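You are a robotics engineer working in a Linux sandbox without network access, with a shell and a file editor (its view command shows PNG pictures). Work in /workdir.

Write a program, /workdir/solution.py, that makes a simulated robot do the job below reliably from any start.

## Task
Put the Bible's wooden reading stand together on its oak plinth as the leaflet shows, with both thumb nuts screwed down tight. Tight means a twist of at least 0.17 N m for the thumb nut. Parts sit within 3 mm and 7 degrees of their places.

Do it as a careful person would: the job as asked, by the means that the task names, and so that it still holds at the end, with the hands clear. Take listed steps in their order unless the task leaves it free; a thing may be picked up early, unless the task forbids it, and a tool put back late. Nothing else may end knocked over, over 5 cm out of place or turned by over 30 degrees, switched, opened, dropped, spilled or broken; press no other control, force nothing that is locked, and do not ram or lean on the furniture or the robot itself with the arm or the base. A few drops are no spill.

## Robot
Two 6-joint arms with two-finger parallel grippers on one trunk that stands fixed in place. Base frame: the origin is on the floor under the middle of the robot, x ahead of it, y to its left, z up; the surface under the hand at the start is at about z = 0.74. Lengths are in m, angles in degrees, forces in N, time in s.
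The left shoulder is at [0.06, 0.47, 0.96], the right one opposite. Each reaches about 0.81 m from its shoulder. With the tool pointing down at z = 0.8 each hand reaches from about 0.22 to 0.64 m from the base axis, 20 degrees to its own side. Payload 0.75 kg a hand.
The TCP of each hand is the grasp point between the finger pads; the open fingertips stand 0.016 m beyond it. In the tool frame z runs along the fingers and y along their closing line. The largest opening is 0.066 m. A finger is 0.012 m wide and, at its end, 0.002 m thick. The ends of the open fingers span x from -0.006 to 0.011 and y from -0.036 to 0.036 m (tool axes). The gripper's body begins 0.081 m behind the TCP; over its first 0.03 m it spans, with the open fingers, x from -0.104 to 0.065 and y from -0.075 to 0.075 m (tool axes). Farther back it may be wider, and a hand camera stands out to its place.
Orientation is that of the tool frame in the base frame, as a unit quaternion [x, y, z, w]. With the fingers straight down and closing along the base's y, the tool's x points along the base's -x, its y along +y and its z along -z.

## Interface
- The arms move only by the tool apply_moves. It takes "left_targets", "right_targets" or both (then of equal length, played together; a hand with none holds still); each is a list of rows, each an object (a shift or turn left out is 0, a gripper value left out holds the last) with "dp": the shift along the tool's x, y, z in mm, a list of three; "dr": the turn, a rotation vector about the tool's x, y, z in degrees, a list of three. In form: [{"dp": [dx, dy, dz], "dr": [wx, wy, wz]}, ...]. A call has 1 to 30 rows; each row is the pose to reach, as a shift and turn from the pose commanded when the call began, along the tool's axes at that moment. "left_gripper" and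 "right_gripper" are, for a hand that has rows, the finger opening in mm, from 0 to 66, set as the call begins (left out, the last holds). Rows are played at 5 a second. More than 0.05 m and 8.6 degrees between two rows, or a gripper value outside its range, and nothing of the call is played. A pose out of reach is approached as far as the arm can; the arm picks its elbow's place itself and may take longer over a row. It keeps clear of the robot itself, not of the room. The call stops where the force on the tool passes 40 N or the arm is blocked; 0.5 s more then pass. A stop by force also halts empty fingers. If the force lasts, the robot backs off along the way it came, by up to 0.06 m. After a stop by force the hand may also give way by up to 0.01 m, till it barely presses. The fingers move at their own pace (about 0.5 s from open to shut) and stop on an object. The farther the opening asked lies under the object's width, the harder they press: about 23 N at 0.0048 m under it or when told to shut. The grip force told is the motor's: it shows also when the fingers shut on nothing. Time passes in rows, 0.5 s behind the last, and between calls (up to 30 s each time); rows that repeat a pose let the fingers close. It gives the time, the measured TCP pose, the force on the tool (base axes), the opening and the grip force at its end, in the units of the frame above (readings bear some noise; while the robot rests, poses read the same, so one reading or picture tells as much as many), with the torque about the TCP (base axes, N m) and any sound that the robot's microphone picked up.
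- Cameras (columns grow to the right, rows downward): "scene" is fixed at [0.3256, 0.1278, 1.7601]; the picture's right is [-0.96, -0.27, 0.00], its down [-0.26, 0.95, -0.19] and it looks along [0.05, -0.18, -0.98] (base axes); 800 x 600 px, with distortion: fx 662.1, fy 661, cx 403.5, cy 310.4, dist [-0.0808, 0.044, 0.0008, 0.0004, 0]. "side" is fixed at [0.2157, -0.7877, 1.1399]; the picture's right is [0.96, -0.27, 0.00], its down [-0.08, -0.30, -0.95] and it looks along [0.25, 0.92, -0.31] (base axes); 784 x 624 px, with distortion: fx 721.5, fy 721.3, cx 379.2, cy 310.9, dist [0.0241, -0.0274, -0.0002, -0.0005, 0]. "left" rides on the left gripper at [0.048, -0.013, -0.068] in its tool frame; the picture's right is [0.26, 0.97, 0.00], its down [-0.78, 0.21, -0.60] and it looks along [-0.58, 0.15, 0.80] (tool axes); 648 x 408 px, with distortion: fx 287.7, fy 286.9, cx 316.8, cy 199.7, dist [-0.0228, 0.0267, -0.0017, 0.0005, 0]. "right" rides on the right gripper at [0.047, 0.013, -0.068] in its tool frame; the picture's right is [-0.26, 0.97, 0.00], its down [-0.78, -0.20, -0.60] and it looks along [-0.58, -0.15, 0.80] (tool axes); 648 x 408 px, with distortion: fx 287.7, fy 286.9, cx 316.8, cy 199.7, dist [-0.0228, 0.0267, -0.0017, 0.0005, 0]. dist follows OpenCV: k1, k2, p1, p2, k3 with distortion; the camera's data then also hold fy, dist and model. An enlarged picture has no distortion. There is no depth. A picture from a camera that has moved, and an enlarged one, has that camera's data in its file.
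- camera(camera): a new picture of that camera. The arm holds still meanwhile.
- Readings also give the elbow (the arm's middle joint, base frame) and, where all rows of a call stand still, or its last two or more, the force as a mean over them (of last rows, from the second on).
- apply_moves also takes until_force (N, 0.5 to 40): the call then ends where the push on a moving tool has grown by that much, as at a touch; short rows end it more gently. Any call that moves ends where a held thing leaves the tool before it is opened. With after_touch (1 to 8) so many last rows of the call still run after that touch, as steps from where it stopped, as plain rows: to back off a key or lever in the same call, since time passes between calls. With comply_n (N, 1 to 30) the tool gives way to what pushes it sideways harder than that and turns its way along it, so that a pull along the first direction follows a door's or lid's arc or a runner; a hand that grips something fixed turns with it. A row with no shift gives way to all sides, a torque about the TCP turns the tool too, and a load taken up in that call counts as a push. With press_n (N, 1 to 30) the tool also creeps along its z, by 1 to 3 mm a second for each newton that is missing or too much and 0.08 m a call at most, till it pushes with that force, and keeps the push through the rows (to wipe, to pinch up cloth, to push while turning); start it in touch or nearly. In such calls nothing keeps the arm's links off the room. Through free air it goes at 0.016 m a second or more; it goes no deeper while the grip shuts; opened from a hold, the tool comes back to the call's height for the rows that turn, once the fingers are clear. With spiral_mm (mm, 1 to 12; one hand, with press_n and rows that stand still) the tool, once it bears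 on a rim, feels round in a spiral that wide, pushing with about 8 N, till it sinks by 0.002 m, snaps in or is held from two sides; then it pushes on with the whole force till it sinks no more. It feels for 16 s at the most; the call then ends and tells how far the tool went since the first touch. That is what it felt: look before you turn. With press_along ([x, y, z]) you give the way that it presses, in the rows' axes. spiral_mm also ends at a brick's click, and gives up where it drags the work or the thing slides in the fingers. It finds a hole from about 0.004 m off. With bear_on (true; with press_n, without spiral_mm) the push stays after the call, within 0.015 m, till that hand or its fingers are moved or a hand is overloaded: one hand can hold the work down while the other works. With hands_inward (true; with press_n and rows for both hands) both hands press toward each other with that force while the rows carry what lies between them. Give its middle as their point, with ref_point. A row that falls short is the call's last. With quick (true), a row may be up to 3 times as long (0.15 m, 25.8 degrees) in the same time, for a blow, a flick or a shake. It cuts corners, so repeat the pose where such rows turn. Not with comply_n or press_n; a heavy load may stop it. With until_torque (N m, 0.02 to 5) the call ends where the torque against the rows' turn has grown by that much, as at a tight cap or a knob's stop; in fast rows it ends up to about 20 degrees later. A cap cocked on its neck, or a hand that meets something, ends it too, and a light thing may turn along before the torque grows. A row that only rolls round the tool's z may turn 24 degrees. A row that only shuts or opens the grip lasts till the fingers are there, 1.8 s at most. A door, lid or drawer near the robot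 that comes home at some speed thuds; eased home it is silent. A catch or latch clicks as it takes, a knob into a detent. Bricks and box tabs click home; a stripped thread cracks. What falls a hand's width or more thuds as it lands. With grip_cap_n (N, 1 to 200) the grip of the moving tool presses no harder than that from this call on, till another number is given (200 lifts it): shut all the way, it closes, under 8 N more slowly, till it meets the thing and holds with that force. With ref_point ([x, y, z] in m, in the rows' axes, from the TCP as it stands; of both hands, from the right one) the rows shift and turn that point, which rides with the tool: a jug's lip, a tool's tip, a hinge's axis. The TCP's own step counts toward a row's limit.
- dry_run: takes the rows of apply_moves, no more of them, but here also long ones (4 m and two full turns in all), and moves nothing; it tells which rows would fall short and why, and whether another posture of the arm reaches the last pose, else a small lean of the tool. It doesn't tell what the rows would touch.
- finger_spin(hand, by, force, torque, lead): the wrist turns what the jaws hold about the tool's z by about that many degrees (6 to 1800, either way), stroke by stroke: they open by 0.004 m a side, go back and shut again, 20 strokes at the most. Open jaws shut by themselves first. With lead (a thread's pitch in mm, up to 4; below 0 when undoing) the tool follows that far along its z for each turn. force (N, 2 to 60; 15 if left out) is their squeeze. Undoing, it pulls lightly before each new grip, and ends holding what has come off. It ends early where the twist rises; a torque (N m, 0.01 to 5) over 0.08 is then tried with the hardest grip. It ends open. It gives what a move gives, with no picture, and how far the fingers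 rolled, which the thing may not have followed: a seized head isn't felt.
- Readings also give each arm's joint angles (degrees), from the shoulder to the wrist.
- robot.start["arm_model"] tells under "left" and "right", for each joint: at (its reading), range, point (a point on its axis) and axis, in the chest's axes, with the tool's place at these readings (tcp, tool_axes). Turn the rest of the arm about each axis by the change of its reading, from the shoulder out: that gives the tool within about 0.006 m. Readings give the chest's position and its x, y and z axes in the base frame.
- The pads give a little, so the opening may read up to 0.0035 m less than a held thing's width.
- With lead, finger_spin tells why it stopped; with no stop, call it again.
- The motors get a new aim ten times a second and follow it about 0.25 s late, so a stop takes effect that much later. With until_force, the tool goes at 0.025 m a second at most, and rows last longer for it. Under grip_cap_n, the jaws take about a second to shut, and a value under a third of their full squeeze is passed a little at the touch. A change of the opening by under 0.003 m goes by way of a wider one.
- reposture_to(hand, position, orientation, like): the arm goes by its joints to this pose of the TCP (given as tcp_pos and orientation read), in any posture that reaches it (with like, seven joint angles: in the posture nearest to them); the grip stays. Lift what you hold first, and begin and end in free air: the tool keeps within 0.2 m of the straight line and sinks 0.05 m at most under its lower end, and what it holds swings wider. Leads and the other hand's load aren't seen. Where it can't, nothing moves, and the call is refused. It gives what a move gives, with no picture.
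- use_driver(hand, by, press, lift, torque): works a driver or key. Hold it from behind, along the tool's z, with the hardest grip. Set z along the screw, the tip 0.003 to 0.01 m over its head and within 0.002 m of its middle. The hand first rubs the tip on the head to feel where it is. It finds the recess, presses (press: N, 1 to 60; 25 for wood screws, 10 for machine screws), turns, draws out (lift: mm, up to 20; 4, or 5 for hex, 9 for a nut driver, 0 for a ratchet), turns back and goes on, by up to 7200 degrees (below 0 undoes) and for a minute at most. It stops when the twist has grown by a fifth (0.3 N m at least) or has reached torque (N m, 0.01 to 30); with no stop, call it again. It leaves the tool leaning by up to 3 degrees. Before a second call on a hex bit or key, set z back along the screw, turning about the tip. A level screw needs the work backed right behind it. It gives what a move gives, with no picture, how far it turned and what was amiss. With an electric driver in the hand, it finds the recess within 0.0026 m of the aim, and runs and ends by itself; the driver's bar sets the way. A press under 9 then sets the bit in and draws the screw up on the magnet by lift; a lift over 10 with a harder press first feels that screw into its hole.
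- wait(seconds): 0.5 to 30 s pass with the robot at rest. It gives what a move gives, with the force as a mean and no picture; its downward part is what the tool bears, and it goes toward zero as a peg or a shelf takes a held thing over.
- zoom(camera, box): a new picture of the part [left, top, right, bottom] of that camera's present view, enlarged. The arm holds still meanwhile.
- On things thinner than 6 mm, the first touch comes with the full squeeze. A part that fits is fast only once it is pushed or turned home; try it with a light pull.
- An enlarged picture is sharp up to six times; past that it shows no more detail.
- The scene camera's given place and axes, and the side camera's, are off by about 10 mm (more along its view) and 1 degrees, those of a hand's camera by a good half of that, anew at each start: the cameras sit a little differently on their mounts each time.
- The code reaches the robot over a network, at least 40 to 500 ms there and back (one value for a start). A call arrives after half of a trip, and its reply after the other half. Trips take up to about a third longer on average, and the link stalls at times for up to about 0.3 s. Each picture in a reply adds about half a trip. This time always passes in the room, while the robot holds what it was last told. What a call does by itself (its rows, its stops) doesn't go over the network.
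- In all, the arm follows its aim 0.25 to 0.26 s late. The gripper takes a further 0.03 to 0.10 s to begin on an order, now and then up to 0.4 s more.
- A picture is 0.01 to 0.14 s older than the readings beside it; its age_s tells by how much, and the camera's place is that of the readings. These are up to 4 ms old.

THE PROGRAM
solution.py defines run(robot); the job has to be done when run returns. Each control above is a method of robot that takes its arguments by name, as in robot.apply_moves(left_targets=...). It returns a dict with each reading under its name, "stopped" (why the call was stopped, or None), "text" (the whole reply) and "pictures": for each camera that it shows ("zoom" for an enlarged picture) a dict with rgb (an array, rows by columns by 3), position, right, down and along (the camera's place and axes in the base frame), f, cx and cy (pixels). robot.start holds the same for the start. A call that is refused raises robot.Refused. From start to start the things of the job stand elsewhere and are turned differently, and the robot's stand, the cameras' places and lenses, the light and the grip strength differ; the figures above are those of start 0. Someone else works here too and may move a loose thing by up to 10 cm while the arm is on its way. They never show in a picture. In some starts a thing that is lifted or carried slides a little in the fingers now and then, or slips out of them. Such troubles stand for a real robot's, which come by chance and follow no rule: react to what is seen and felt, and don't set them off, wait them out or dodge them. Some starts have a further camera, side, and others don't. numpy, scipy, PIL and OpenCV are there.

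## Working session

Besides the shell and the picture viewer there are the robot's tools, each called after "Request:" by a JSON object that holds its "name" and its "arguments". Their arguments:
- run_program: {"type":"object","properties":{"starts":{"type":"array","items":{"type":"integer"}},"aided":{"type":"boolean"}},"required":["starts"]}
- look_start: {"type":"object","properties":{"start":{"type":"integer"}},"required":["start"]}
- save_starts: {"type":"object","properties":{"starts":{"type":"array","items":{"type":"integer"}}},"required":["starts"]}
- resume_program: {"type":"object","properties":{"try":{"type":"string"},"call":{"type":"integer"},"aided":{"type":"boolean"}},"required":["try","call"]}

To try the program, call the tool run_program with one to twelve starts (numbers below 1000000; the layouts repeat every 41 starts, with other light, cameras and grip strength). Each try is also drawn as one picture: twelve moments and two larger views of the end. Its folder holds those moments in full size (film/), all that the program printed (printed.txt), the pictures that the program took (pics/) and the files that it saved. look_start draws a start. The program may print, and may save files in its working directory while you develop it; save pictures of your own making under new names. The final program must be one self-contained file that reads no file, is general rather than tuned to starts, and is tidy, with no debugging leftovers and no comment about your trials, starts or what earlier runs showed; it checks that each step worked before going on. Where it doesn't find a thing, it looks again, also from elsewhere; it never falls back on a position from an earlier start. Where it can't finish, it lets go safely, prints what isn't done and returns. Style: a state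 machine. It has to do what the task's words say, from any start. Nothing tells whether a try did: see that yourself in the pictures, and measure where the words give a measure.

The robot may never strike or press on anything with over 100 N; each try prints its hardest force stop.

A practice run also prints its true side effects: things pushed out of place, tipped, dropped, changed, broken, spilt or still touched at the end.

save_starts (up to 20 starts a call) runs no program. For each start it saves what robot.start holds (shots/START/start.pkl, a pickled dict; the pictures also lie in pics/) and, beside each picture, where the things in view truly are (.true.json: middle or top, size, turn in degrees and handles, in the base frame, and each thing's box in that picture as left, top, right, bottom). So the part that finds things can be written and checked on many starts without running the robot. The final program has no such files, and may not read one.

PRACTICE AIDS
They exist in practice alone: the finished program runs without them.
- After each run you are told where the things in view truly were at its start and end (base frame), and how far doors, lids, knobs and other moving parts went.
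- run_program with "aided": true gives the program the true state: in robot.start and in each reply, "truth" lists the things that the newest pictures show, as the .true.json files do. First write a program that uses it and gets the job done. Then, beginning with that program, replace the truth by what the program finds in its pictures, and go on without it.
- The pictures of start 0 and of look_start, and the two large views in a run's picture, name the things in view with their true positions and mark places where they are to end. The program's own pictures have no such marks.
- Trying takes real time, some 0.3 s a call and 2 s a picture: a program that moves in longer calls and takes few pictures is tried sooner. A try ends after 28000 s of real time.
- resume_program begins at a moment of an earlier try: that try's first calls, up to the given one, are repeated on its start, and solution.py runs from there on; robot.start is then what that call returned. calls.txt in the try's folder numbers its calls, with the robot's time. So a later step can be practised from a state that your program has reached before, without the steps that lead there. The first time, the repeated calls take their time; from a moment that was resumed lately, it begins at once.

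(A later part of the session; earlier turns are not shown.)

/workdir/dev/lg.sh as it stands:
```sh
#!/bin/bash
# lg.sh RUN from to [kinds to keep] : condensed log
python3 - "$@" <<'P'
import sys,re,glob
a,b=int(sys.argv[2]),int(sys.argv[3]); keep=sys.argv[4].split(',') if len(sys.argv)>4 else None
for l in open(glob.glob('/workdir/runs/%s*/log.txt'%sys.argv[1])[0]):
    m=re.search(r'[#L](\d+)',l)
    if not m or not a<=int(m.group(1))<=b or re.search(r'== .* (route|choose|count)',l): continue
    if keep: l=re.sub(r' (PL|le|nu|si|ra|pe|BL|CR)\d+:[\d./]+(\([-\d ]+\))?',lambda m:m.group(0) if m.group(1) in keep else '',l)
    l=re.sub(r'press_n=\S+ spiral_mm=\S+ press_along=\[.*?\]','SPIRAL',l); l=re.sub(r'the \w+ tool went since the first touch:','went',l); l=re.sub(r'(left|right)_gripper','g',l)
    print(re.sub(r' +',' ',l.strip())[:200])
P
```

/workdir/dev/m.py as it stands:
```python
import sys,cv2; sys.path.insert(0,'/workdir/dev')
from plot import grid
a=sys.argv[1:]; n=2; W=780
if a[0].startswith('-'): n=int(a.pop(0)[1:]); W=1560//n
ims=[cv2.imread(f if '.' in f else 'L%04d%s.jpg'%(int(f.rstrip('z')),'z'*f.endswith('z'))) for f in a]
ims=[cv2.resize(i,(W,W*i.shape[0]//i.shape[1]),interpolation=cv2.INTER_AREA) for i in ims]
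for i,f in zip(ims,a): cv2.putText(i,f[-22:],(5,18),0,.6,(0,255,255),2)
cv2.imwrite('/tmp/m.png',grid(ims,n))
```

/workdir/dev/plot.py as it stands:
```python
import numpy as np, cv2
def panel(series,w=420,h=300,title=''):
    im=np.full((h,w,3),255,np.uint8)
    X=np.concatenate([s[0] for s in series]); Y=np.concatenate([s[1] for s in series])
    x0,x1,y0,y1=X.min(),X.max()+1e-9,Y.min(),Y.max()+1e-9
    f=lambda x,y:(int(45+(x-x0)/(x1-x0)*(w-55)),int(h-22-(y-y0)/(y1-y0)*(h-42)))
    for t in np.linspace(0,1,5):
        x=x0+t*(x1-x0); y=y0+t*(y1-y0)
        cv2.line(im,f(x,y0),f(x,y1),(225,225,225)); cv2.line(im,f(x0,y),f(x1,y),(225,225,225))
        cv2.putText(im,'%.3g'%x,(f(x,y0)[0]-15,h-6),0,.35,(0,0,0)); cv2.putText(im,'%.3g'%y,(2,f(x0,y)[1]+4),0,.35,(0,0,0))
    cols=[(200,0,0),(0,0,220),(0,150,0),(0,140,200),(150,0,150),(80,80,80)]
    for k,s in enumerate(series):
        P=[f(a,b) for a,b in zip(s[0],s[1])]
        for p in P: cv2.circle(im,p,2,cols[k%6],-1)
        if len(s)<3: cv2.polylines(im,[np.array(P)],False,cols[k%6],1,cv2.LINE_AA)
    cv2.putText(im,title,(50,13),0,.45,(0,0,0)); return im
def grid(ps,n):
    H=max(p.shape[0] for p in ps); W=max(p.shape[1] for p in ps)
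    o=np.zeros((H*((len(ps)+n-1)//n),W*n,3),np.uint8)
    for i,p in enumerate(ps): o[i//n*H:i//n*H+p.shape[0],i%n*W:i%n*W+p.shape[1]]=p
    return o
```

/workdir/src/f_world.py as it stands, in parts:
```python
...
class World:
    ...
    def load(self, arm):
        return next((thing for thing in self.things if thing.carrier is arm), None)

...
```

View /tmp/m.png

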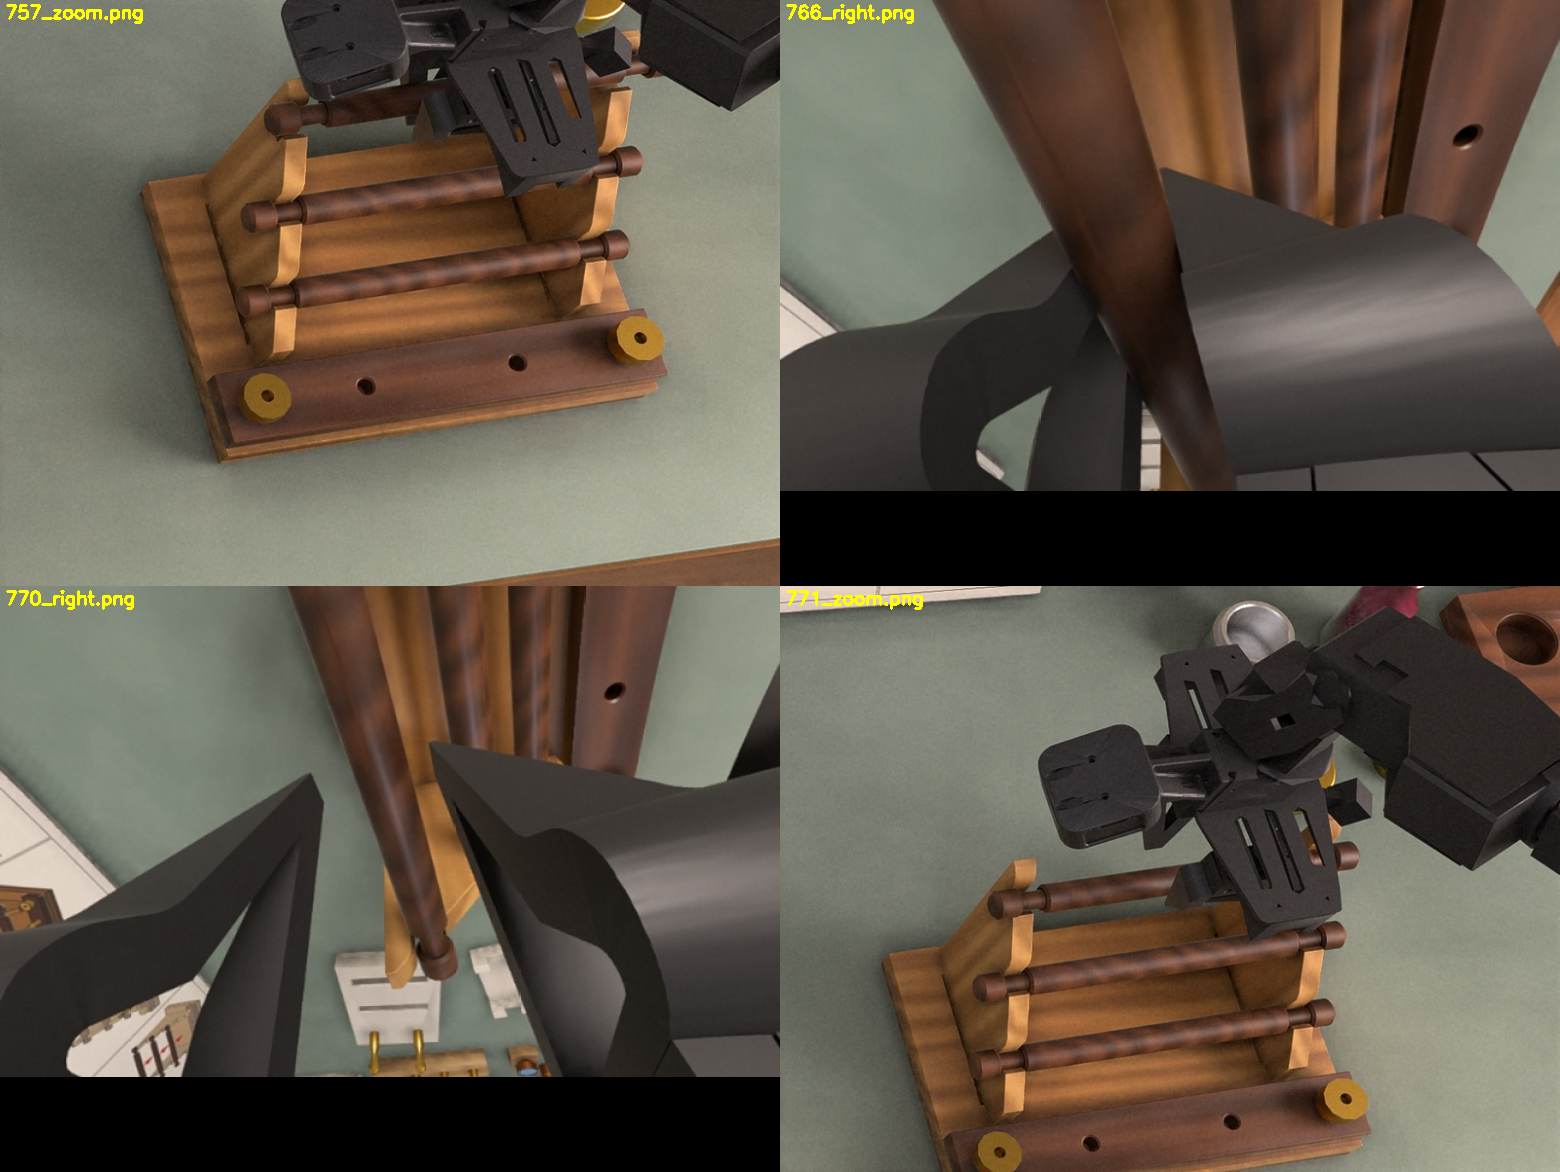

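```bash
cd /workdir/runs/033_start3/pics; python3 ../../../dev/m.py -2 871_zoom.png 567_zoom.png 582_zoom.png 647_zoom.png 566_right.png 674_right.png
```

```text
(no output)
```

View /tmp/m.png

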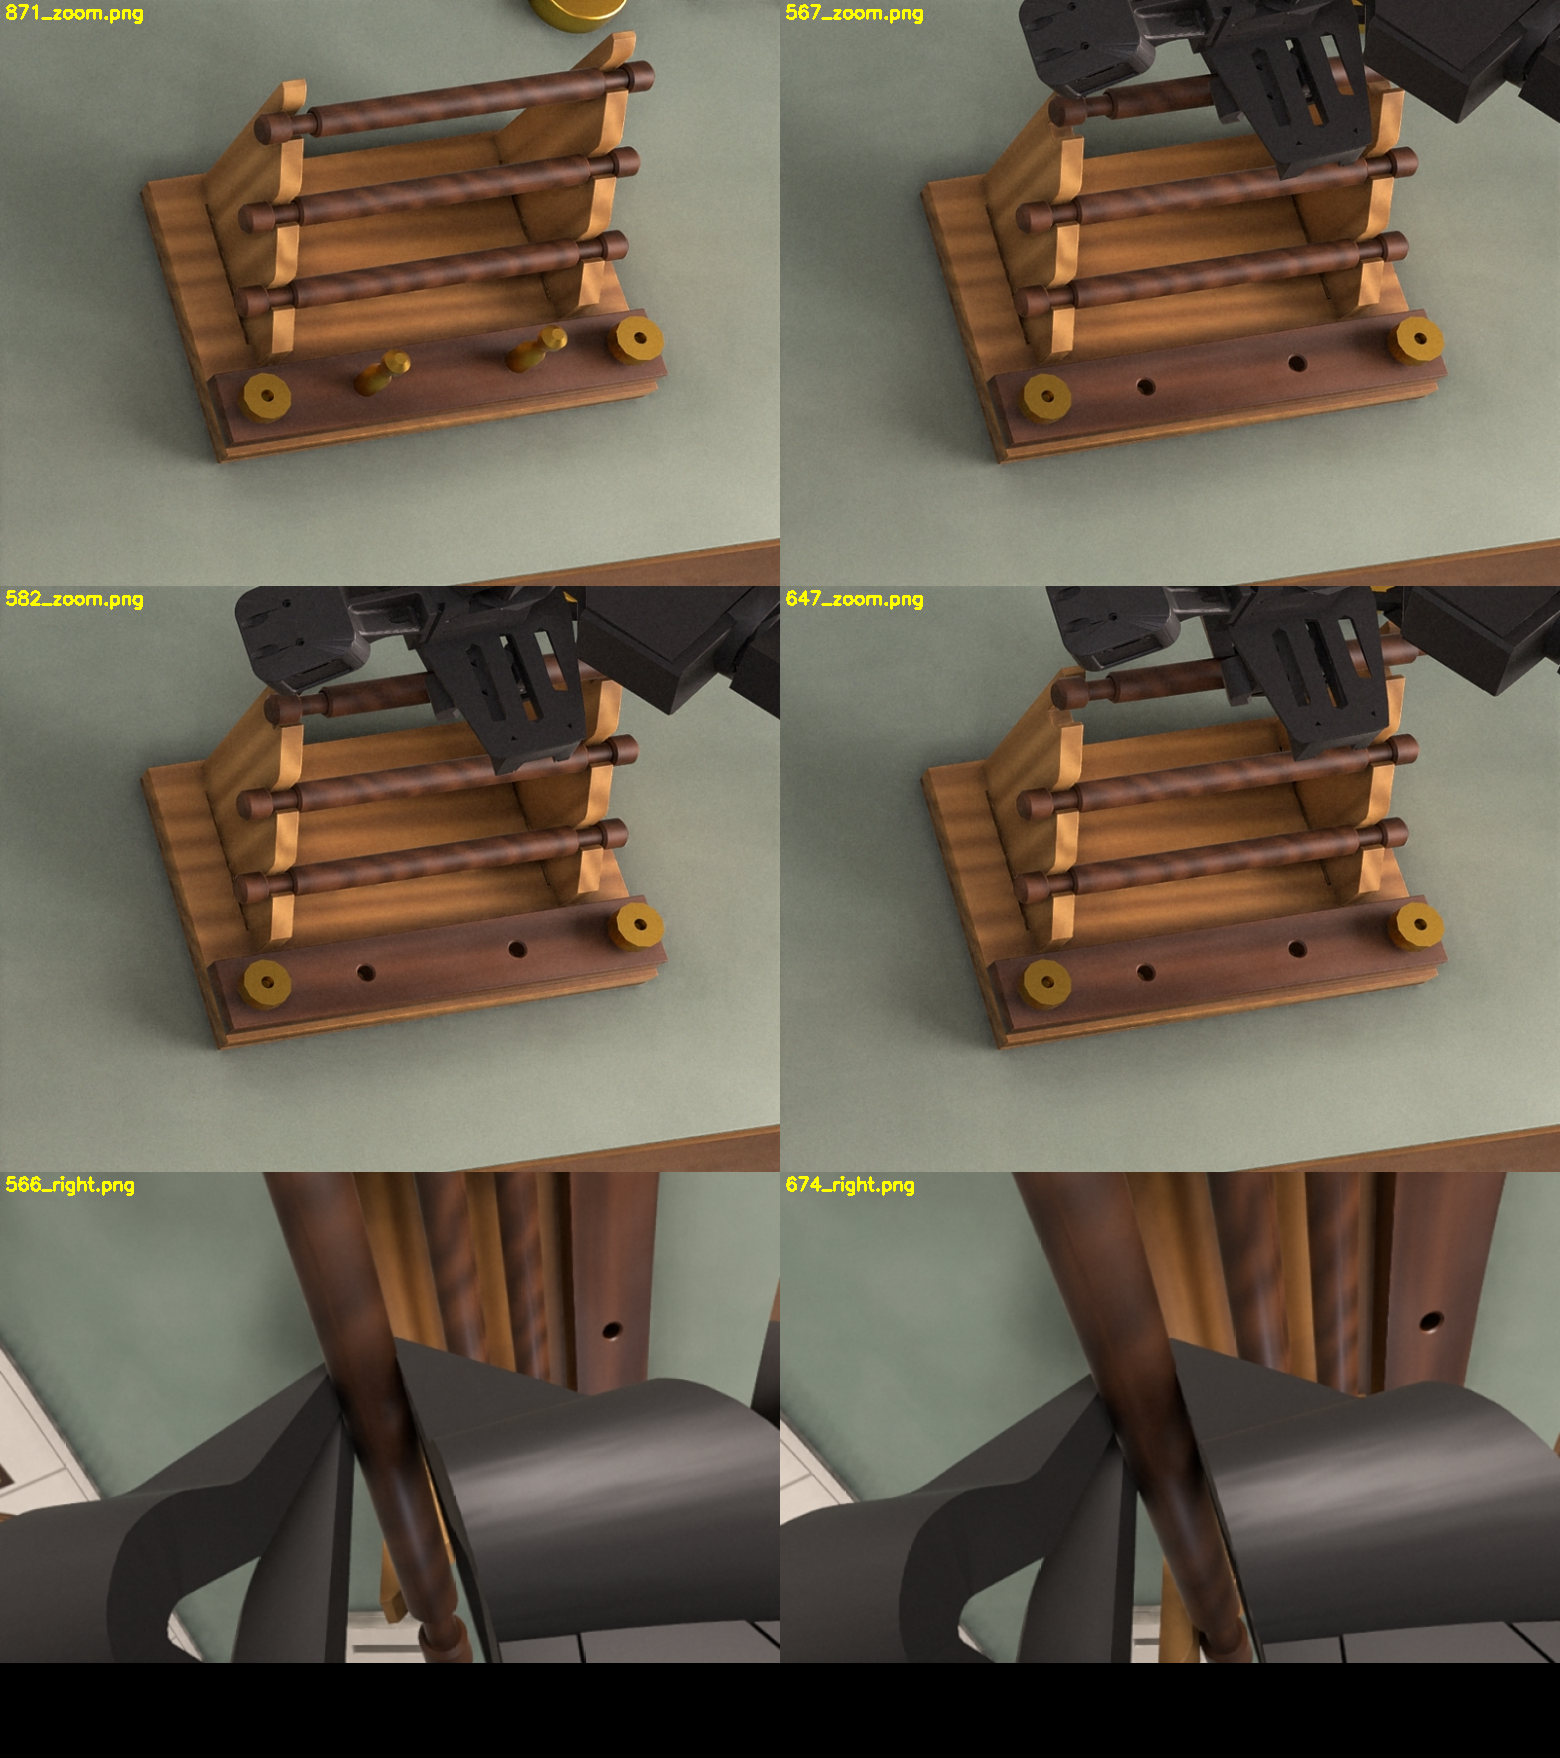

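```bash
cd /workdir/runs/033_start3/pics; python3 -c "
import cv2,numpy as np
a=cv2.imread('871_zoom.png'); print(a.shape)
s=a.shape[1]/780
def c(a,x0,y0,x1,y1): return cv2.resize(a[int(y0*s):int(y1*s),int(x0*s):int(x1*s)],(780,int(780*(y1-y0)/(x1-x0))),interpolation=cv2.INTER_CUBIC)
cv2.imwrite('/tmp/m.png',np.hstack([c(a,180,60,380,380),c(a,480,10,680,330)]))"
```

```text
(602, 800, 3)
```

View /tmp/m.png

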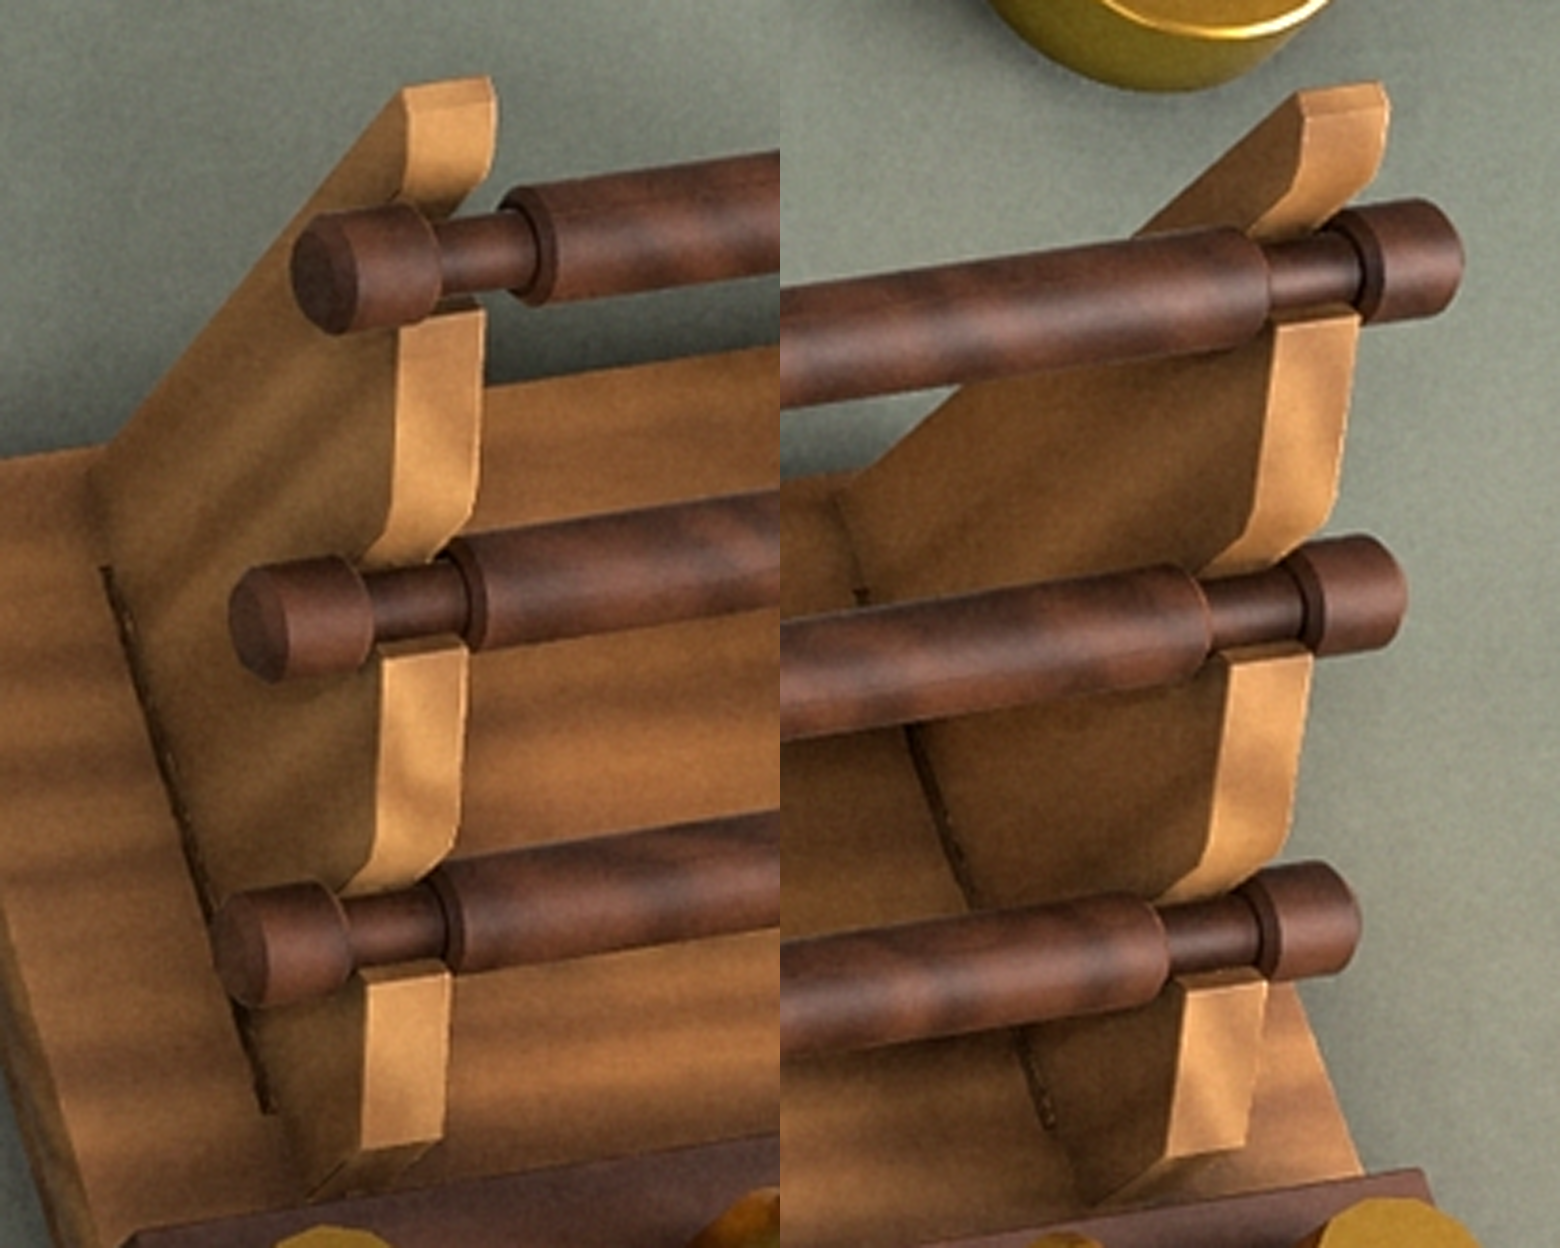

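```bash
cd /workdir/runs; for r in 032_start0 032_start2 032_start35 032_start37 031_start0 030_start0; do echo $r; grep -n "== .* insert ra" $r/log.txt | tr '\n' ';'; echo; done; python3 - <<'P'
import pickle,glob
f=sorted(glob.glob('/workdir/runs/032_start0/K*.pk'))[-1]
b,s,t=pickle.load(open(f,'rb'))
for x in t: print(x)
P
```

```text
032_start0
493:== #453 739s/678s insert ra;547:== #501 816s/745s insert ra;584:== #534 862s/783s insert ra;
032_start2
462:== #426 726s/640s insert ra;516:== #474 804s/704s insert ra;572:== #524 891s/771s insert ra;
032_start35

032_start37
521:== #490 819s/768s insert ra;605:== #560 925s/867s insert ra;685:== #625 1025s/965s insert ra;
031_start0

030_start0

{'name': 'oak plinth', 'centre': [0.387, -0.184, 0.762], 'size': [0.24, 0.16, 0.044], 'yaw': -92.0, 'tilt': 0, 'foot_top_z': [0.74, 0.784]}
{'name': 'notched side', 'centre': [0.405, -0.27, 0.817], 'size': [0.012, 0.11, 0.14], 'yaw': -92.0, 'tilt': 0, 'foot_top_z': [0.747, 0.887]}
{'name': 'page peg', 'centre': [0.331, -0.139, 0.79], 'size': [0.013, 0.013, 0.058], 'yaw': 147.0, 'tilt': 0, 'foot_top_z': [0.761, 0.819]}
{'name': 'notched side', 'centre': [0.411, -0.1, 0.817], 'size': [0.012, 0.11, 0.14], 'yaw': -92.0, 'tilt': 0, 'foot_top_z': [0.747, 0.887]}
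{'name': 'page peg', 'centre': [0.328, -0.224, 0.79], 'size': [0.013, 0.013, 0.058], 'yaw': 150.0, 'tilt': 0, 'foot_top_z': [0.761, 0.819]}
{'name': 'round rail', 'centre': [0.447, -0.186, 0.863], 'size': [0.212, 0.016, 0.016], 'yaw': -92.0, 'tilt': 0, 'foot_top_z': [0.855, 0.871]}
{'name': 'round rail', 'centre': [0.413, -0.185, 0.829], 'size': [0.212, 0.016, 0.016], 'yaw': 88.0, 'tilt': 135, 'foot_top_z': [0.818, 0.84]}
{'name': 'round rail', 'centre': [0.379, -0.183, 0.795], 'size': [0.212, 0.016, 0.016], 'yaw': -92.0, 'tilt': 135, 'foot_top_z': [0.784, 0.806]}
{'name': 'ledge bar', 'centre': [0.33, -0.182, 0.766], 'size': [0.24, 0.038, 0.014], 'yaw': 88.0, 'tilt': 0, 'foot_top_z': [0.759, 0.773]}
{'name': 'thumb nut', 'centre': [0.333, -0.08, 0.78], 'size': [0.025, 0.025, 0.015], 'yaw': -98.0, 'tilt': 0, 'foot_top_z': [0.773, 0.788]}
{'name': 'thumb nut', 'centre': [0.326, -0.284, 0.78], 'size': [0.025, 0.025, 0.015], 'yaw': 39.0, 'tilt': 0, 'foot_top_z': [0.773, 0.788]}
{'name': 'bread table', 'centre': [0.34, 0.56, 0.758], 'size': [0.03, 0.016, 0.036], 'yaw': -94.0, 'tilt': 0, 'foot_top_z': [0.74, 0.776]}
{'name': 'lampstand', 'centre': [0.34, 0.49, 0.767], 'size': [0.039, 0.014, 0.054], 'yaw': -84.0, 'tilt': 0, 'foot_top_z': [0.74, 0.794]}
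{'name': 'basin foot', 'centre': [0.34, 0.425, 0.754], 'size': [0.022, 0.022, 0.028], 'yaw': -90.0, 'tilt': 0, 'foot_top_z': [0.74, 0.768]}
{'name': 'tabernacle base', 'centre': [0.495, 0.587, 0.749], 'size': [0.33, 0.125, 0.018], 'yaw': -90.0, 'tilt': 0, 'foot_top_z': [0.74, 0.758]}
{'name': 'bronze altar', 'centre': [0.303, 0.359, 0.758], 'size': [0.038, 0.038, 0.036], 'yaw': -97.0, 'tilt': 0, 'foot_top_z': [0.74, 0.776]}grep: 031_start0/log.txt: No such file or directory
grep: 030_start0/log.txt: No such file or directory
```

```bash
cd /workdir; dev/lg.sh 032_start2 426 545 PL,ra,si; echo; dev/lg.sh 032_start37 490 660 PL,ra,si | grep -v "^#" 
```

```text
L426 r ok 1.0s ra76:0.63/0.7(-11 2 -1) ra52:0.86/0.9(-12 2 0) HOLD p[ 0.5 0.3 11.6] r[ 0.27 164.58 0.11]
== #426 726s/640s insert ra
#427 731s n15 r [ 406.2 -210. 876.6] F[13 7 -2] o14.4 tz0.14
#428 732s n3 r [ 402.6 -209.8 845. ] F[2 1 5] o14.4 tz0.12
L430 r ok 2.7s PL303:0.85/0.9(-12 -1 0) si136:0.84/1.0(-12 -0 -0) ra139:0.74/0.9(-11 -1 -1) HOLD p[ 3.6 0.1 10.4] r[ 0.26 164.42 0.02]
#431 735s n3 r [ 402.3 -207.6 833.6] F[-9 -6 2] o14.4 tz-0.02
L433 r ok 2.4s PL296:0.87/0.9(-12 -1 0) si133:0.84/1.0(-12 -0 -0) ra138:0.71/0.9(-11 -1 -1) HOLD p[ 3.4 0.1 10.4] r[ 0.19 164.26 0.04]
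#434 738s n2 r [ 403.7 -206.8 830.5] F[-8 -5 3] o14.4 tz0.09
#435 739s n2 r [ 405.6 -207.1 830.5] F[-4 -2 2] o14.4 tz0.00
#436 740s n2 r [ 405.4 -206.5 829.3] F[3 1 4] o14.4 tz0.06
#437 741s n2 r [ 404. -207.5 825.8] F[3 0 5] o14.4 tz0.06
#438 742s n4 r [ 404.4 -207.5 819.6] F[1 1 4] o14.4 tz0.17
#439 744s n4 r [ 403.8 -206.8 813.1] F[2 1 4] o14.4 tz0.11
#440 745s n4 r [ 404.7 -207.1 807. ] F[1 0 6] o14.4 tz0.12
#441 747s n4 r [ 404.8 -207. 804.5] F[5 2 8] o14.4 tz0.20
#442 748s n3 r [ 405. -206.7 804.5] F[ 1 0 10] o14.4 tz0.20
L443 r ok 1.1s PL45:0.99/0.9(-11 -0 0) si27:0.72/1.0(-12 -0 -0) ra48:0.71/0.8(-11 -0 -2) HOLD p[ 3.6 0.3 10.8] r[ 0.15 164.57 0.08]
#444 751s n2 r [ 405.2 -206.9 804.4] F[3 1 0] o31.4 tz0.00 g=32.0
#445 753s n7 r [ 404.3 -219.8 852.7] F[ 8 5 -6] o31.4 tz-0.09
L447 r ok 2.6s PL276:0.84/0.9(-12 -1 0) si205:0.87/1.0(-12 -0 0) ra208:0.62/0.8(-11 0 -2)
== #447 753s/666s check ra
== #447 753s/668s approach ra l[0 0 -1 t0 c0.0]
#448 760s n16 r [ 331.3 -577.2 1031.5] F[10 -4 2] o31.4 tz0.03
#449 764s n17 l [387.2 190.2 823.6] F[-8 7 2] o32.0 tz-0.04 g=32.0
L450 l ok 1.0s ra144:0.73/0.9(-13 1 -1) ra60:0.69/0.5(-13 1 0)
== #450 764s/673s pick ra
#451 766s n4 l [388.8 188.7 791. ] F[ 2 -2 4] o32.0 tz0.07
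L452 l ok 0.9s ra133:0.71/0.8(-13 1 -2) ra56:0.71/0.5(-13 0 0)
#453 768s n3 l [387.9 188.1 775. ] F[-2 3 5] o32.0 tz0.01
#454 769s n2 l [387.4 188.3 769.2] F[-9 6 3] o32.0 tz0.02
#455 770s n2 l [387.9 187.8 766.3] F[-8 7 4] o32.0 tz0.10
#456 772s n2 l [388.6 187.1 766. ] F[-10 7 3] o14.4 tz0.02 g=0.0
#457 774s n7 l [387.6 187.4 798.8] F[ 1 0 -8] o14.4 tz0.04
L458 l ok 1.0s ra45:0.98/0.8(-13 2 -1) HOLD p[ 2.9 -0.3 6.3] r[ 0.08 -179.93 -0.02]
== #458 774s/681s hand_over ra r[-30 0 -1 t0 c1.9] at p[411.8 0.4 927.3] r[-67.51 -0.1 -0.02]
#459 780s n24 l [430.2 9.4 925.8] F[-10 8 2] o14.4 tz-0.23
L460 l ok 1.2s PL131:0.94/1.0(-12 -0 0) ra42:0.85/0.7(-12 -1 0) si91:0.75/1.0(-12 0 0) si164:0.83/1.0(-12 -0 -2) ra66:0.74/0.7(-11 1 -2) HOLD p[ 2.8 -0.2 6.5] r[ -0. 179.71 0.01]
#461 785s n18 r [397.3 -76.4 951.1] F[-3 -3 3] o31.4 tz0.34 g=32.0
L462 r ok 1.5s PL30:0.99/1.0(-12 -1 0) ra120:0.77/0.7(-12 -0 -1) si6:0.44/1.0(-12 -0 0) ra47:0.55/0.7(-11 -0 -2)
#463 788s n6 r [397.9 -22. 931.7] F[-5 -6 4] o31.4 tz0.35
L464 r ok 1.0s ra94:0.71/0.8(-12 -0 -1)
#465 790s n3 r [398.1 -10.4 926.5] F[-9 -8 3] o31.4 tz-0.25
#466 791s n2 r [397.6 -6.5 926.8] F[-10 -8 3] o31.4 tz-0.21
#467 792s n2 r [399.8 -2.5 926.3] F[-9 -8 2] o31.4 tz-0.07
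#468 793s n2 r [398.3 -1.2 926.6] F[-3 -3 -1] o31.4 tz0.31
#469 794s n2 r [398.5 -0.7 927.1] F[-1 -2 -1] o14.7 tz0.17 g=0.0
#470 796s n2 l [432.7 8.6 926.5] F[-7 3 1] o31.4 tz0.29 g=32.0
#471 798s n11 l [433. 90.5 962.6] F[10 -8 -5] o31.4 tz0.31
#472 800s n2 r [399.7 -0.8 927.6] F[-1 -1 0] o14.4 tz0.10 g=0.0
#473 804s n18 l [ 341.7 580.6 1031.1] F[9 3 1] o31.4 tz0.02
L474 r ok 0.9s ra73:0.65/0.7(-12 -1 0) HOLD p[-27.1 0.1 5.6] r[ -1.08 -179.69 0.01]
== #474 804s/704s insert ra
#475 811s n29 r [ 442.8 -183.9 903.6] F[-13 -6 0] o14.4 tz0.01
#476 812s n3 r [ 444.1 -184.7 876.9] F[2 2 5] o14.4 tz0.01
L478 r ok 2.6s PL296:0.86/1.0(-12 -1 0) ra127:0.78/0.7(-10 -1 0) si137:0.82/1.0(-12 -0 0) si35:0.91/1.0(-12 -1 -1) ra184:0.65/0.8(-11 0 -2) HOLD p[-27.4 -0.1 5. ] r[ 0.73 178.65 0.03]
#479 815s n3 r [ 441.9 -187.4 863. ] F[1 0 4] o14.4 tz-0.03
L481 r ok 2.6s PL297:0.85/1.0(-12 -1 0) ra123:0.69/0.7(-10 -1 0) si121:0.83/1.0(-12 -0 -0) si37:0.85/1.0(-12 -0 -1) ra199:0.65/0.8(-11 -0 -2) HOLD p[-27.4 -0.1 5.1] r[ 0.77 178.71 0.02]
#482 818s n2 r [ 441.3 -186.9 859.3] F[1 2 4] o14.4 tz-0.05
#483 819s n2 r [ 439.7 -186.7 857.2] F[4 2 3] o14.4 tz-0.02
#484 820s n2 r [ 439.3 -187.1 855.5] F[-11 -8 0] o14.4 tz0.00
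#485 821s n2 r [ 439.6 -186.9 854.8] F[-12 -9 1] o14.4 tz-0.07
#486 822s n2 r [ 440.7 -187. 856. ] F[-8 -6 -2] o14.4 tz0.04
#487 824s n4 r [ 441.6 -187.1 850. ] F[1 2 5] o14.4 tz0.01
#488 825s n4 r [ 442.1 -186.8 843. ] F[2 2 5] o14.4 tz0.00
#489 827s n4 r [ 441.9 -186.8 837.1] F[3 2 6] o14.4 tz0.04
#490 828s n4 r [ 441.9 -186.8 834.7] F[0 0 8] o14.4 tz0.05
#491 830s n3 r [ 442.2 -186.5 834.6] F[ 1 1 11] o14.4 tz0.03
L492 r ok 1.2s PL42:0.96/1.0(-11 -0 0) ra65:0.65/0.7(-10 -1 -1) si40:0.74/1.0(-12 1 -0) si32:0.85/0.9(-11 -1 -1) ra84:0.45/0.7(-11 -1 -2) HOLD p[-27.3 0.1 5.6] r[ 0.49 178.79 -0.03]
#493 832s n2 r [ 442.5 -186.8 834.8] F[-2 -1 0] o31.4 tz-0.03 g=32.0
#494 834s n7 r [ 442.2 -187.4 882.5] F[ 1 0 -8] o31.4 tz0.06
L496 r ok 2.5s PL233:0.85/1.0(-12 -1 0) ra215:0.70/0.8(-12 0 -1) si145:0.83/1.0(-11 -0 -0) si107:0.89/1.0(-11 -0 -1) ra267:0.67/0.7(-11 0 -1)
== #496 834s/734s check ra
== #496 834s/735s approach ra l[32 0 3 t14 c4.7]
#497 841s n17 r [ 330.5 -577.7 1035.1] F[11 -4 2] o31.4 tz0.00
#498 848s n28 l [453.6 327.7 815.1] F[ 3 -1 4] o31.4 tz0.09 g=32.0
L499 l ok 0.8s ra139:0.92/0.7(-14 1 0)
== #499 848s/740s pick ra
#500 850s n5 l [460.9 328.7 775.5] F[-9 4 5] o31.4 tz0.09
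L501 l ok 0.8s ra131:0.91/0.7(-15 1 0)
#502 852s n3 l [464. 328.6 762. ] F[-9 2 5] o31.4 tz0.05
#503 852s n2 l [466.8 329.1 759. ] F[-9 4 4] o31.4 tz-0.02
#504 854s n2 l [468.2 329.3 756.9] F[-7 4 5] o31.4 tz0.09
#505 855s n2 l [468.6 329.2 756.8] F[-7 4 4] o14.4 tz0.09 g=0.0
#506 857s n7 l [468.9 328.9 792.3] F[ 1 0 -9] o14.4 tz-0.09
L507 l ok 0.9s ra60:0.92/0.8(-14 1 1) HOLD p[37.1 -0.3 10.5] r[ 0.25 -164.31 0.11]
== #507 857s/747s hand_over ra r[0 0 -1 t0 c0.6] at p[381.9 -4.9 870. ] r[-44.66 -14.88 6.15]
#508 865s n30 l [436.7 59. 878.7] F[-10 8 2] o14.4 tz-0.21
#509 867s n7 l [426. 9.5 874.5] F[-10 8 2] o14.4 tz-0.05
#510 868s n2 l [426.6 8.6 876.3] F[ 0 -1 -7] o14.4 tz0.15
L511 l ok 1.2s PL35:0.92/1.0(-12 1 0) ra79:0.70/0.7(-12 1 -1) si181:0.82/1.0(-11 1 0) si101:0.83/1.0(-12 1 -0) ra85:0.78/0.6(-11 1 -1) ra61:0.98/0.7(-10 -0 -1) HOLD p[37.6 -0.2 9.6] r[ 0.07 -164.87 0.
#512 873s n19 r [394.5 -66.9 917.2] F[-10 -7 3] o31.4 tz0.29 g=32.0
L513 r ok 1.6s PL47:0.97/1.0(-11 -0 0) ra48:0.65/0.7(-11 0 -1) si53:0.75/1.0(-11 -0 -0) ra66:0.57/0.6(-10 0 -1) ra118:0.91/0.8(-10 2 -2)
#514 876s n6 r [396.3 -24.9 883.5] F[-8 -9 3] o31.4 tz0.27
L515 r ok 1.2s PL45:0.90/0.8(-12 0 0) ra90:0.87/0.8(-9 1 -1)
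#516 878s n3 r [396.7 -15.5 876.7] F[-9 -9 3] o31.4 tz0.12
#517 879s n2 r [396.6 -11.8 874.3] F[-9 -9 3] o31.4 tz0.25
#518 880s n2 r [396.1 -9.9 871.7] F[-8 -9 3] o31.4 tz0.31
#519 881s n2 r [396.5 -8.4 872.4] F[-7 -8 4] o14.7 tz0.26 g=0.0
#520 883s n2 l [429.1 7.5 882.6] F[ 6 -5 -3] o31.4 tz-0.06 g=32.0
#521 886s n11 l [432.3 70.8 945.9] F[13 -9 -4] o31.4 tz0.19
#522 886s n2 r [397. -7.8 872.3] F[-5 -5 3] o14.4 tz0.14 g=0.0
#523 891s n19 l [ 338. 579.8 1030.7] F[10 4 3] o31.4 tz0.03
L524 r ok 0.9s PL7:0.56/1.0(-12 -0 0) ra62:0.83/0.9(-11 1 1) HOLD p[3.3 0.1 6.1] r[ -1.03 -179.78 0. ]
== #524 891s/771s insert ra
#525 898s n26 r [ 470.6 -218.7 936.6] F[-8 -4 -5] o14.4 tz0.02
#526 899s n3 r [ 474.6 -216.5 907.4] F[2 1 5] o14.4 tz0.00
L528 r ok 2.8s PL335:0.87/1.0(-12 -1 0) ra171:0.82/0.9(-12 0 -1) si104:0.86/1.0(-11 -0 -0) si57:0.86/1.0(-11 -0 -0) ra323:0.68/0.8(-11 0 -1) ra157:0.83/0.8(-10 -0 -1) HOLD p[4.7 0.1 7.3] r[ -0.24 -179
#529 902s n3 r [ 472.8 -219.2 897.9] F[14 10 -1] o14.4 tz-0.05
L531 r ok 2.8s PL324:0.86/1.0(-12 -1 0) ra172:0.79/0.7(-12 -0 -1) si105:0.86/1.0(-11 -0 -0) si55:0.88/1.0(-11 0 -0) ra320:0.69/0.8(-11 0 -1) ra155:0.78/0.8(-11 1 -0) HOLD p[5.1 0.1 6.7] r[ -0.28 -179.
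#532 905s n2 r [ 472.5 -221.1 895.3] F[11 8 0] o14.4 tz-0.03
#533 906s n2 r [ 472.6 -222.4 894.2] F[-1 0 2] o14.4 tz-0.03
#534 907s n2 r [ 472.6 -222.4 891.5] F[2 1 5] o14.4 tz-0.01
#535 908s n2 r [ 471.5 -221. 890.3] F[-3 -2 1] o14.4 tz0.02
#536 909s n2 r [ 470.5 -223.7 889.6] F[-7 -5 0] o14.4 tz0.01
#537 910s n2 r [ 472.3 -222.7 889.5] F[ 2 1 -2] o14.4 tz-0.02
#538 912s n4 r [ 472.2 -221.5 885.8] F[4 2 4] o14.4 tz0.00
#539 913s n4 r [ 472.4 -221.4 878.8] F[2 1 5] o14.4 tz0.03
#540 915s n4 r [ 473.2 -220.6 871.3] F[2 1 4] o14.4 tz-0.03
#541 916s n4 r [ 474.3 -220.2 870.1] F[10 6 10] o14.4 tz-0.02
#542 918s n3 r [ 474.4 -220.1 870. ] F[10 6 11] o14.4 tz-0.02
L543 r ok 1.1s PL37:1.00/1.0(-11 -1 0) ra35:0.92/0.8(-11 -1 -1) si29:0.84/0.9(-10 -1 -0) ra15:1.00/0.8(-11 -1 -1) ra60:0.82/0.7(-11 1 -2) HOLD p[5.5 0.1 7.5] r[ -0.17 -179.21 0.01]
#544 920s n2 r [ 474.5 -220.3 870.1] F[0 0 0] o31.4 tz-0.03 g=32.0
#545 922s n7 r [ 471.8 -218.1 917.4] F[ 2 1 -7] o31.4 tz-0.05

L490 r ok 1.1s ra68:0.05/0.0(-13 6 -12) ra92:0.10/0.5(-8 -3 -12) ra42:0.83/0.8(-3 -11 1) HOLD p[ 0. 0.4 11.8] r[ 0.16 164.79 0.23]
== #490 819s/768s insert ra
L495 r ok 2.4s PL100:0.91/0.9(1 -12 0) si56:0.91/1.0(1 -11 0) ra42:0.92/0.8(3 -11 -1) HOLD p[-0.1 0.3 11.2] r[ -0.14 164.22 0.25]
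L498 r ok 2.5s PL98:0.91/0.9(1 -11 0) si62:0.92/0.9(1 -11 1) ra42:0.89/0.8(3 -11 -1) HOLD p[-0. 0.4 11.1] r[ -0.16 164.61 0.26]
L510 r ok 1.0s PL40:0.97/0.9(1 -11 0) si18:0.80/1.0(2 -10 0) ra42:0.81/0.7(2 -12 -1) HOLD p[ 0.1 0.4 10.8] r[ 0.29 165.14 0.2 ]
L514 r ok 2.4s PL147:0.89/0.9(1 -11 0) si121:0.86/1.0(1 -11 0) ra109:0.64/0.8(2 -13 -2)
== #514 847s/795s check ra
!! #514 TROUBLE the round rail does not sit in its place
== #514 847s/795s recover ra
== #515 852s/798s search ra
L517 S ok 1.4s PL256:0.75/0.9(2 -12 0) si90:0.83/1.0(4 -12 -0) si98:0.81/0.9(1 -11 0)
L518 S ok 1.7s ra232:0.70/0.8(-2 -6 -12) ra140:0.79/0.8(-3 -7 -12)
L519 S ok 1.9s ra231:0.83/0.8(-2 -7 -12) ra232:0.81/0.8(-3 -7 -12)
L520 S ok 1.8s ra232:0.81/0.8(-2 -7 -12) ra231:0.81/0.8(-3 -7 -12)
L521 S ok 1.8s ra230:0.82/0.8(-2 -7 -12) ra232:0.80/0.8(-3 -7 -12)
== #523 852s/811s make_way ra
== #523 852s/811s check ra
== #523 852s/813s approach ra l[-5 0 6 t45 c3.7]
L526 l NO 1.7s ra82:0.39/0.9(-2 -7 -12) ra46:0.49/0.9(-8 -7 -12)
!! #526 TROUBLE the left camera does not show the round rail where it should be
== #526 867s/819s recover ra
== #528 875s/822s search ra
L530 S ok 1.4s PL248:0.78/1.0(2 -12 0) si91:0.84/1.0(4 -12 -0) si106:0.80/1.0(1 -11 0) ra239:0.67/0.7(3 -11 -1)
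L531 S ok 1.5s ra124:0.80/0.8(-3 -7 -12)
L532 S ok 1.4s ra231:0.81/0.8(-3 -7 -12)
L533 S ok 1.5s ra232:0.80/0.8(-3 -7 -12)
== #534 875s/830s make_way ra
== #534 875s/832s approach ra l[0 0 -1 t0 c0.0]
L536 l ok 1.1s ra119:0.81/0.9(-4 0 -12) ra142:0.70/0.9(-3 -13 -0)
== #536 885s/836s pick ra
L538 l ok 0.9s ra95:0.55/0.9(-6 4 -12) ra131:0.69/0.8(-3 -12 -1)
L545 l ok 1.0s ra51:0.61/1.0(-5 2 -12) ra49:0.91/0.8(-2 -11 -1) HOLD p[ 3.4 -0.2 6.6] r[ 0.49 -179.46 -0.01]
== #545 896s/843s hand_over ra r[-30 0 -1 t0 c1.9] at p[411.6 0.3 877.4] r[-67.5 -0.79 -0.16]
L547 l ok 1.3s PL88:0.70/0.9(2 -11 0) si124:0.45/1.0(1 -11 1) ra23:0.57/0.7(2 -10 -1) ra47:0.64/0.8(1 -13 -1) HOLD p[ 3.3 -0.2 6.9] r[ -0.13 179.58 0.01]
L549 r ok 1.3s ra68:0.84/0.8(-1 2 -12) ra81:0.71/0.8(-1 -13 1)
L551 r ok 1.0s ra94:0.79/0.9(-2 -1 -12) ra94:0.68/0.8(-1 -11 1)
L560 r ok 1.4s ra100:0.80/0.8(-2 -3 -12) ra49:0.86/0.7(-0 -11 0) HOLD p[-27. 0.3 7.8] r[ 0.66 179.3 -0. ]
== #560 925s/867s insert ra
L565 r ok 2.6s PL103:0.94/1.0(1 -11 0) si30:0.59/1.0(2 -12 0) si57:0.81/1.0(1 -11 1) ra116:0.55/0.9(2 -11 -0) ra40:0.74/0.8(3 -11 -1) HOLD p[-27. 0.3 7.8] r[ 0.84 179.76 0.01]
L568 r ok 2.4s PL99:0.94/1.0(1 -11 0) si30:0.76/1.0(2 -12 0) si54:0.80/1.0(1 -11 1) ra117:0.58/0.8(2 -11 0) ra38:0.80/0.8(3 -11 -1) HOLD p[-26.9 0.3 7.5] r[ -0.9 -179.83 -0.01]
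L577 r ok 1.2s PL44:0.96/1.0(2 -11 0) si27:0.70/1.0(3 -13 0) si28:0.66/1.0(2 -11 1) ra100:0.53/0.7(2 -12 -0) ra50:0.66/0.8(3 -11 -1) HOLD p[-26.7 0.4 7.6] r[ -0.64 -178.59 -0.01]
L581 r ok 2.0s PL103:0.92/1.0(1 -11 0) si92:0.76/1.0(2 -12 -0) si51:0.78/1.0(1 -11 1) ra196:0.65/0.7(2 -12 -0) ra135:0.57/0.7(2 -11 1)
== #581 952s/896s check ra
!! #581 TROUBLE the round rail does not sit in its place
== #581 952s/896s recover ra
== #582 958s/898s search ra
L584 S ok 1.5s PL248:0.75/0.9(2 -12 0) si90:0.86/0.9(4 -12 -0) si100:0.82/0.9(1 -11 1) ra239:0.71/0.8(2 -12 0)
L585 S ok 1.4s ra124:0.79/0.8(-3 -8 -12)
L586 S ok 1.5s ra230:0.80/0.8(-3 -7 -12)
L587 S ok 1.9s ra230:0.80/0.8(-3 -7 -12)
== #589 958s/909s make_way ra
== #589 958s/909s check ra
== #589 958s/911s approach ra l[-5 0 6 t45 c3.4]
L591 l ok 0.9s ra48:0.53/1.0(-4 -3 -12)
== #591 969s/915s pick ra
L593 l NO 0.9s ra53:0.39/1.0(-5 -5 -12)
!! #593 TROUBLE the left camera does not show the round rail where it should be
== #593 971s/917s recover ra
== #595 977s/920s search ra
L597 S ok 1.5s PL239:0.78/1.0(2 -12 0) si93:0.84/1.0(4 -12 -0) si105:0.82/1.0(1 -11 1) ra239:0.70/0.7(2 -12 1) ra239:0.62/0.7(3 -11 -1)
L598 S ok 1.5s
L599 S ok 1.5s
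== #600 977s/927s make_way ra
== #600 977s/929s approach ra l[0 0 -1 t0 c0.0]
L602 l ok 0.9s ra141:0.75/0.8(-4 -12 -0)
== #602 987s/933s pick ra
L604 l ok 0.8s ra132:0.68/0.9(-4 -12 -1)
L610 l ok 0.8s ra54:1.00/0.8(-5 -11 -1) HOLD p[ 2.8 -0.3 8.8] r[ -0.37 -179.41 0.02]
== #610 996s/940s hand_over ra r[-30 0 -1 t0 c2.0] at p[411.9 -0.7 877. ] r[-67.5 -0.86 -0.17]
L612 l ok 1.4s PL89:0.69/0.9(1 -11 0) si118:0.60/1.0(-0 -10 1) ra26:0.62/0.6(2 -12 1) ra62:0.41/0.7(3 -10 -1) ra48:0.65/0.8(-1 -12 -0) HOLD p[ 2.6 -0.1 8.7] r[ -0.22 -179.32 0. ]
L614 r ok 1.2s ra116:0.71/0.8(-1 -11 1)
L616 r ok 0.9s ra100:0.73/0.8(-1 -11 1)
L625 r ok 1.1s ra50:0.83/0.7(-1 -10 1) HOLD p[-28.5 0.2 7.1] r[ 0.67 179.28 -0.01]
== #625 1025s/965s insert ra
L631 r ok 2.2s PL141:0.88/1.0(1 -11 0) si29:0.61/0.8(2 -12 -0) si105:0.81/1.0(1 -11 1) ra230:0.61/0.8(2 -12 1) ra116:0.62/0.9(3 -11 -1) ra40:0.68/0.9(3 -10 -1) HOLD p[-28.4 0.3 7.3] r[ 0.62 179.33 0. 
L634 r ok 2.2s PL131:0.88/1.0(1 -11 0) si31:0.68/0.7(3 -12 -0) si102:0.81/1.0(1 -11 1) ra221:0.61/0.8(2 -12 1) ra116:0.57/0.8(3 -11 -0) ra37:0.75/0.9(3 -11 -1) HOLD p[-28.5 0.2 6.7] r[ -0.98 -179.81 -
L646 r ok 1.1s PL43:0.93/1.0(2 -11 0) si27:0.70/1.0(3 -12 0) si57:0.67/1.0(2 -11 1) ra34:0.60/0.9(3 -12 1) ra87:0.72/0.7(3 -11 -0) ra49:0.75/0.8(3 -10 -2) HOLD p[-28.2 0.2 6.8] r[ -1.02 -178.97 -0.01]
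L650 r ok 2.6s PL142:0.84/1.0(1 -11 0) si138:0.79/0.9(3 -12 0) si112:0.78/1.0(1 -11 1) ra255:0.62/0.7(2 -11 1) ra189:0.71/0.8(3 -11 -0) ra163:0.66/0.7(4 -10 -1)
== #650 1057s/996s check ra
!! #650 TROUBLE the round rail does not sit in its place
== #650 1057s/996s recover ra
== #651 1062s/998s search ra
L653 S ok 1.5s PL241:0.47/0.9(1 -12 0) si93:0.76/0.9(4 -12 0) si106:0.74/0.9(1 -11 1) ra239:0.70/0.7(2 -11 1) ra240:0.63/0.7(3 -11 0)
L654 S ok 1.5s
L655 S ok 1.3s
== #657 1062s/1006s make_way ra
== #657 1062s/1006s check ra
== #657 1062s/1008s approach pe l[-2 0 53 t48 c3.6]
L659 l ok 0.9s
== #659 1072s/1011s pick pe
```

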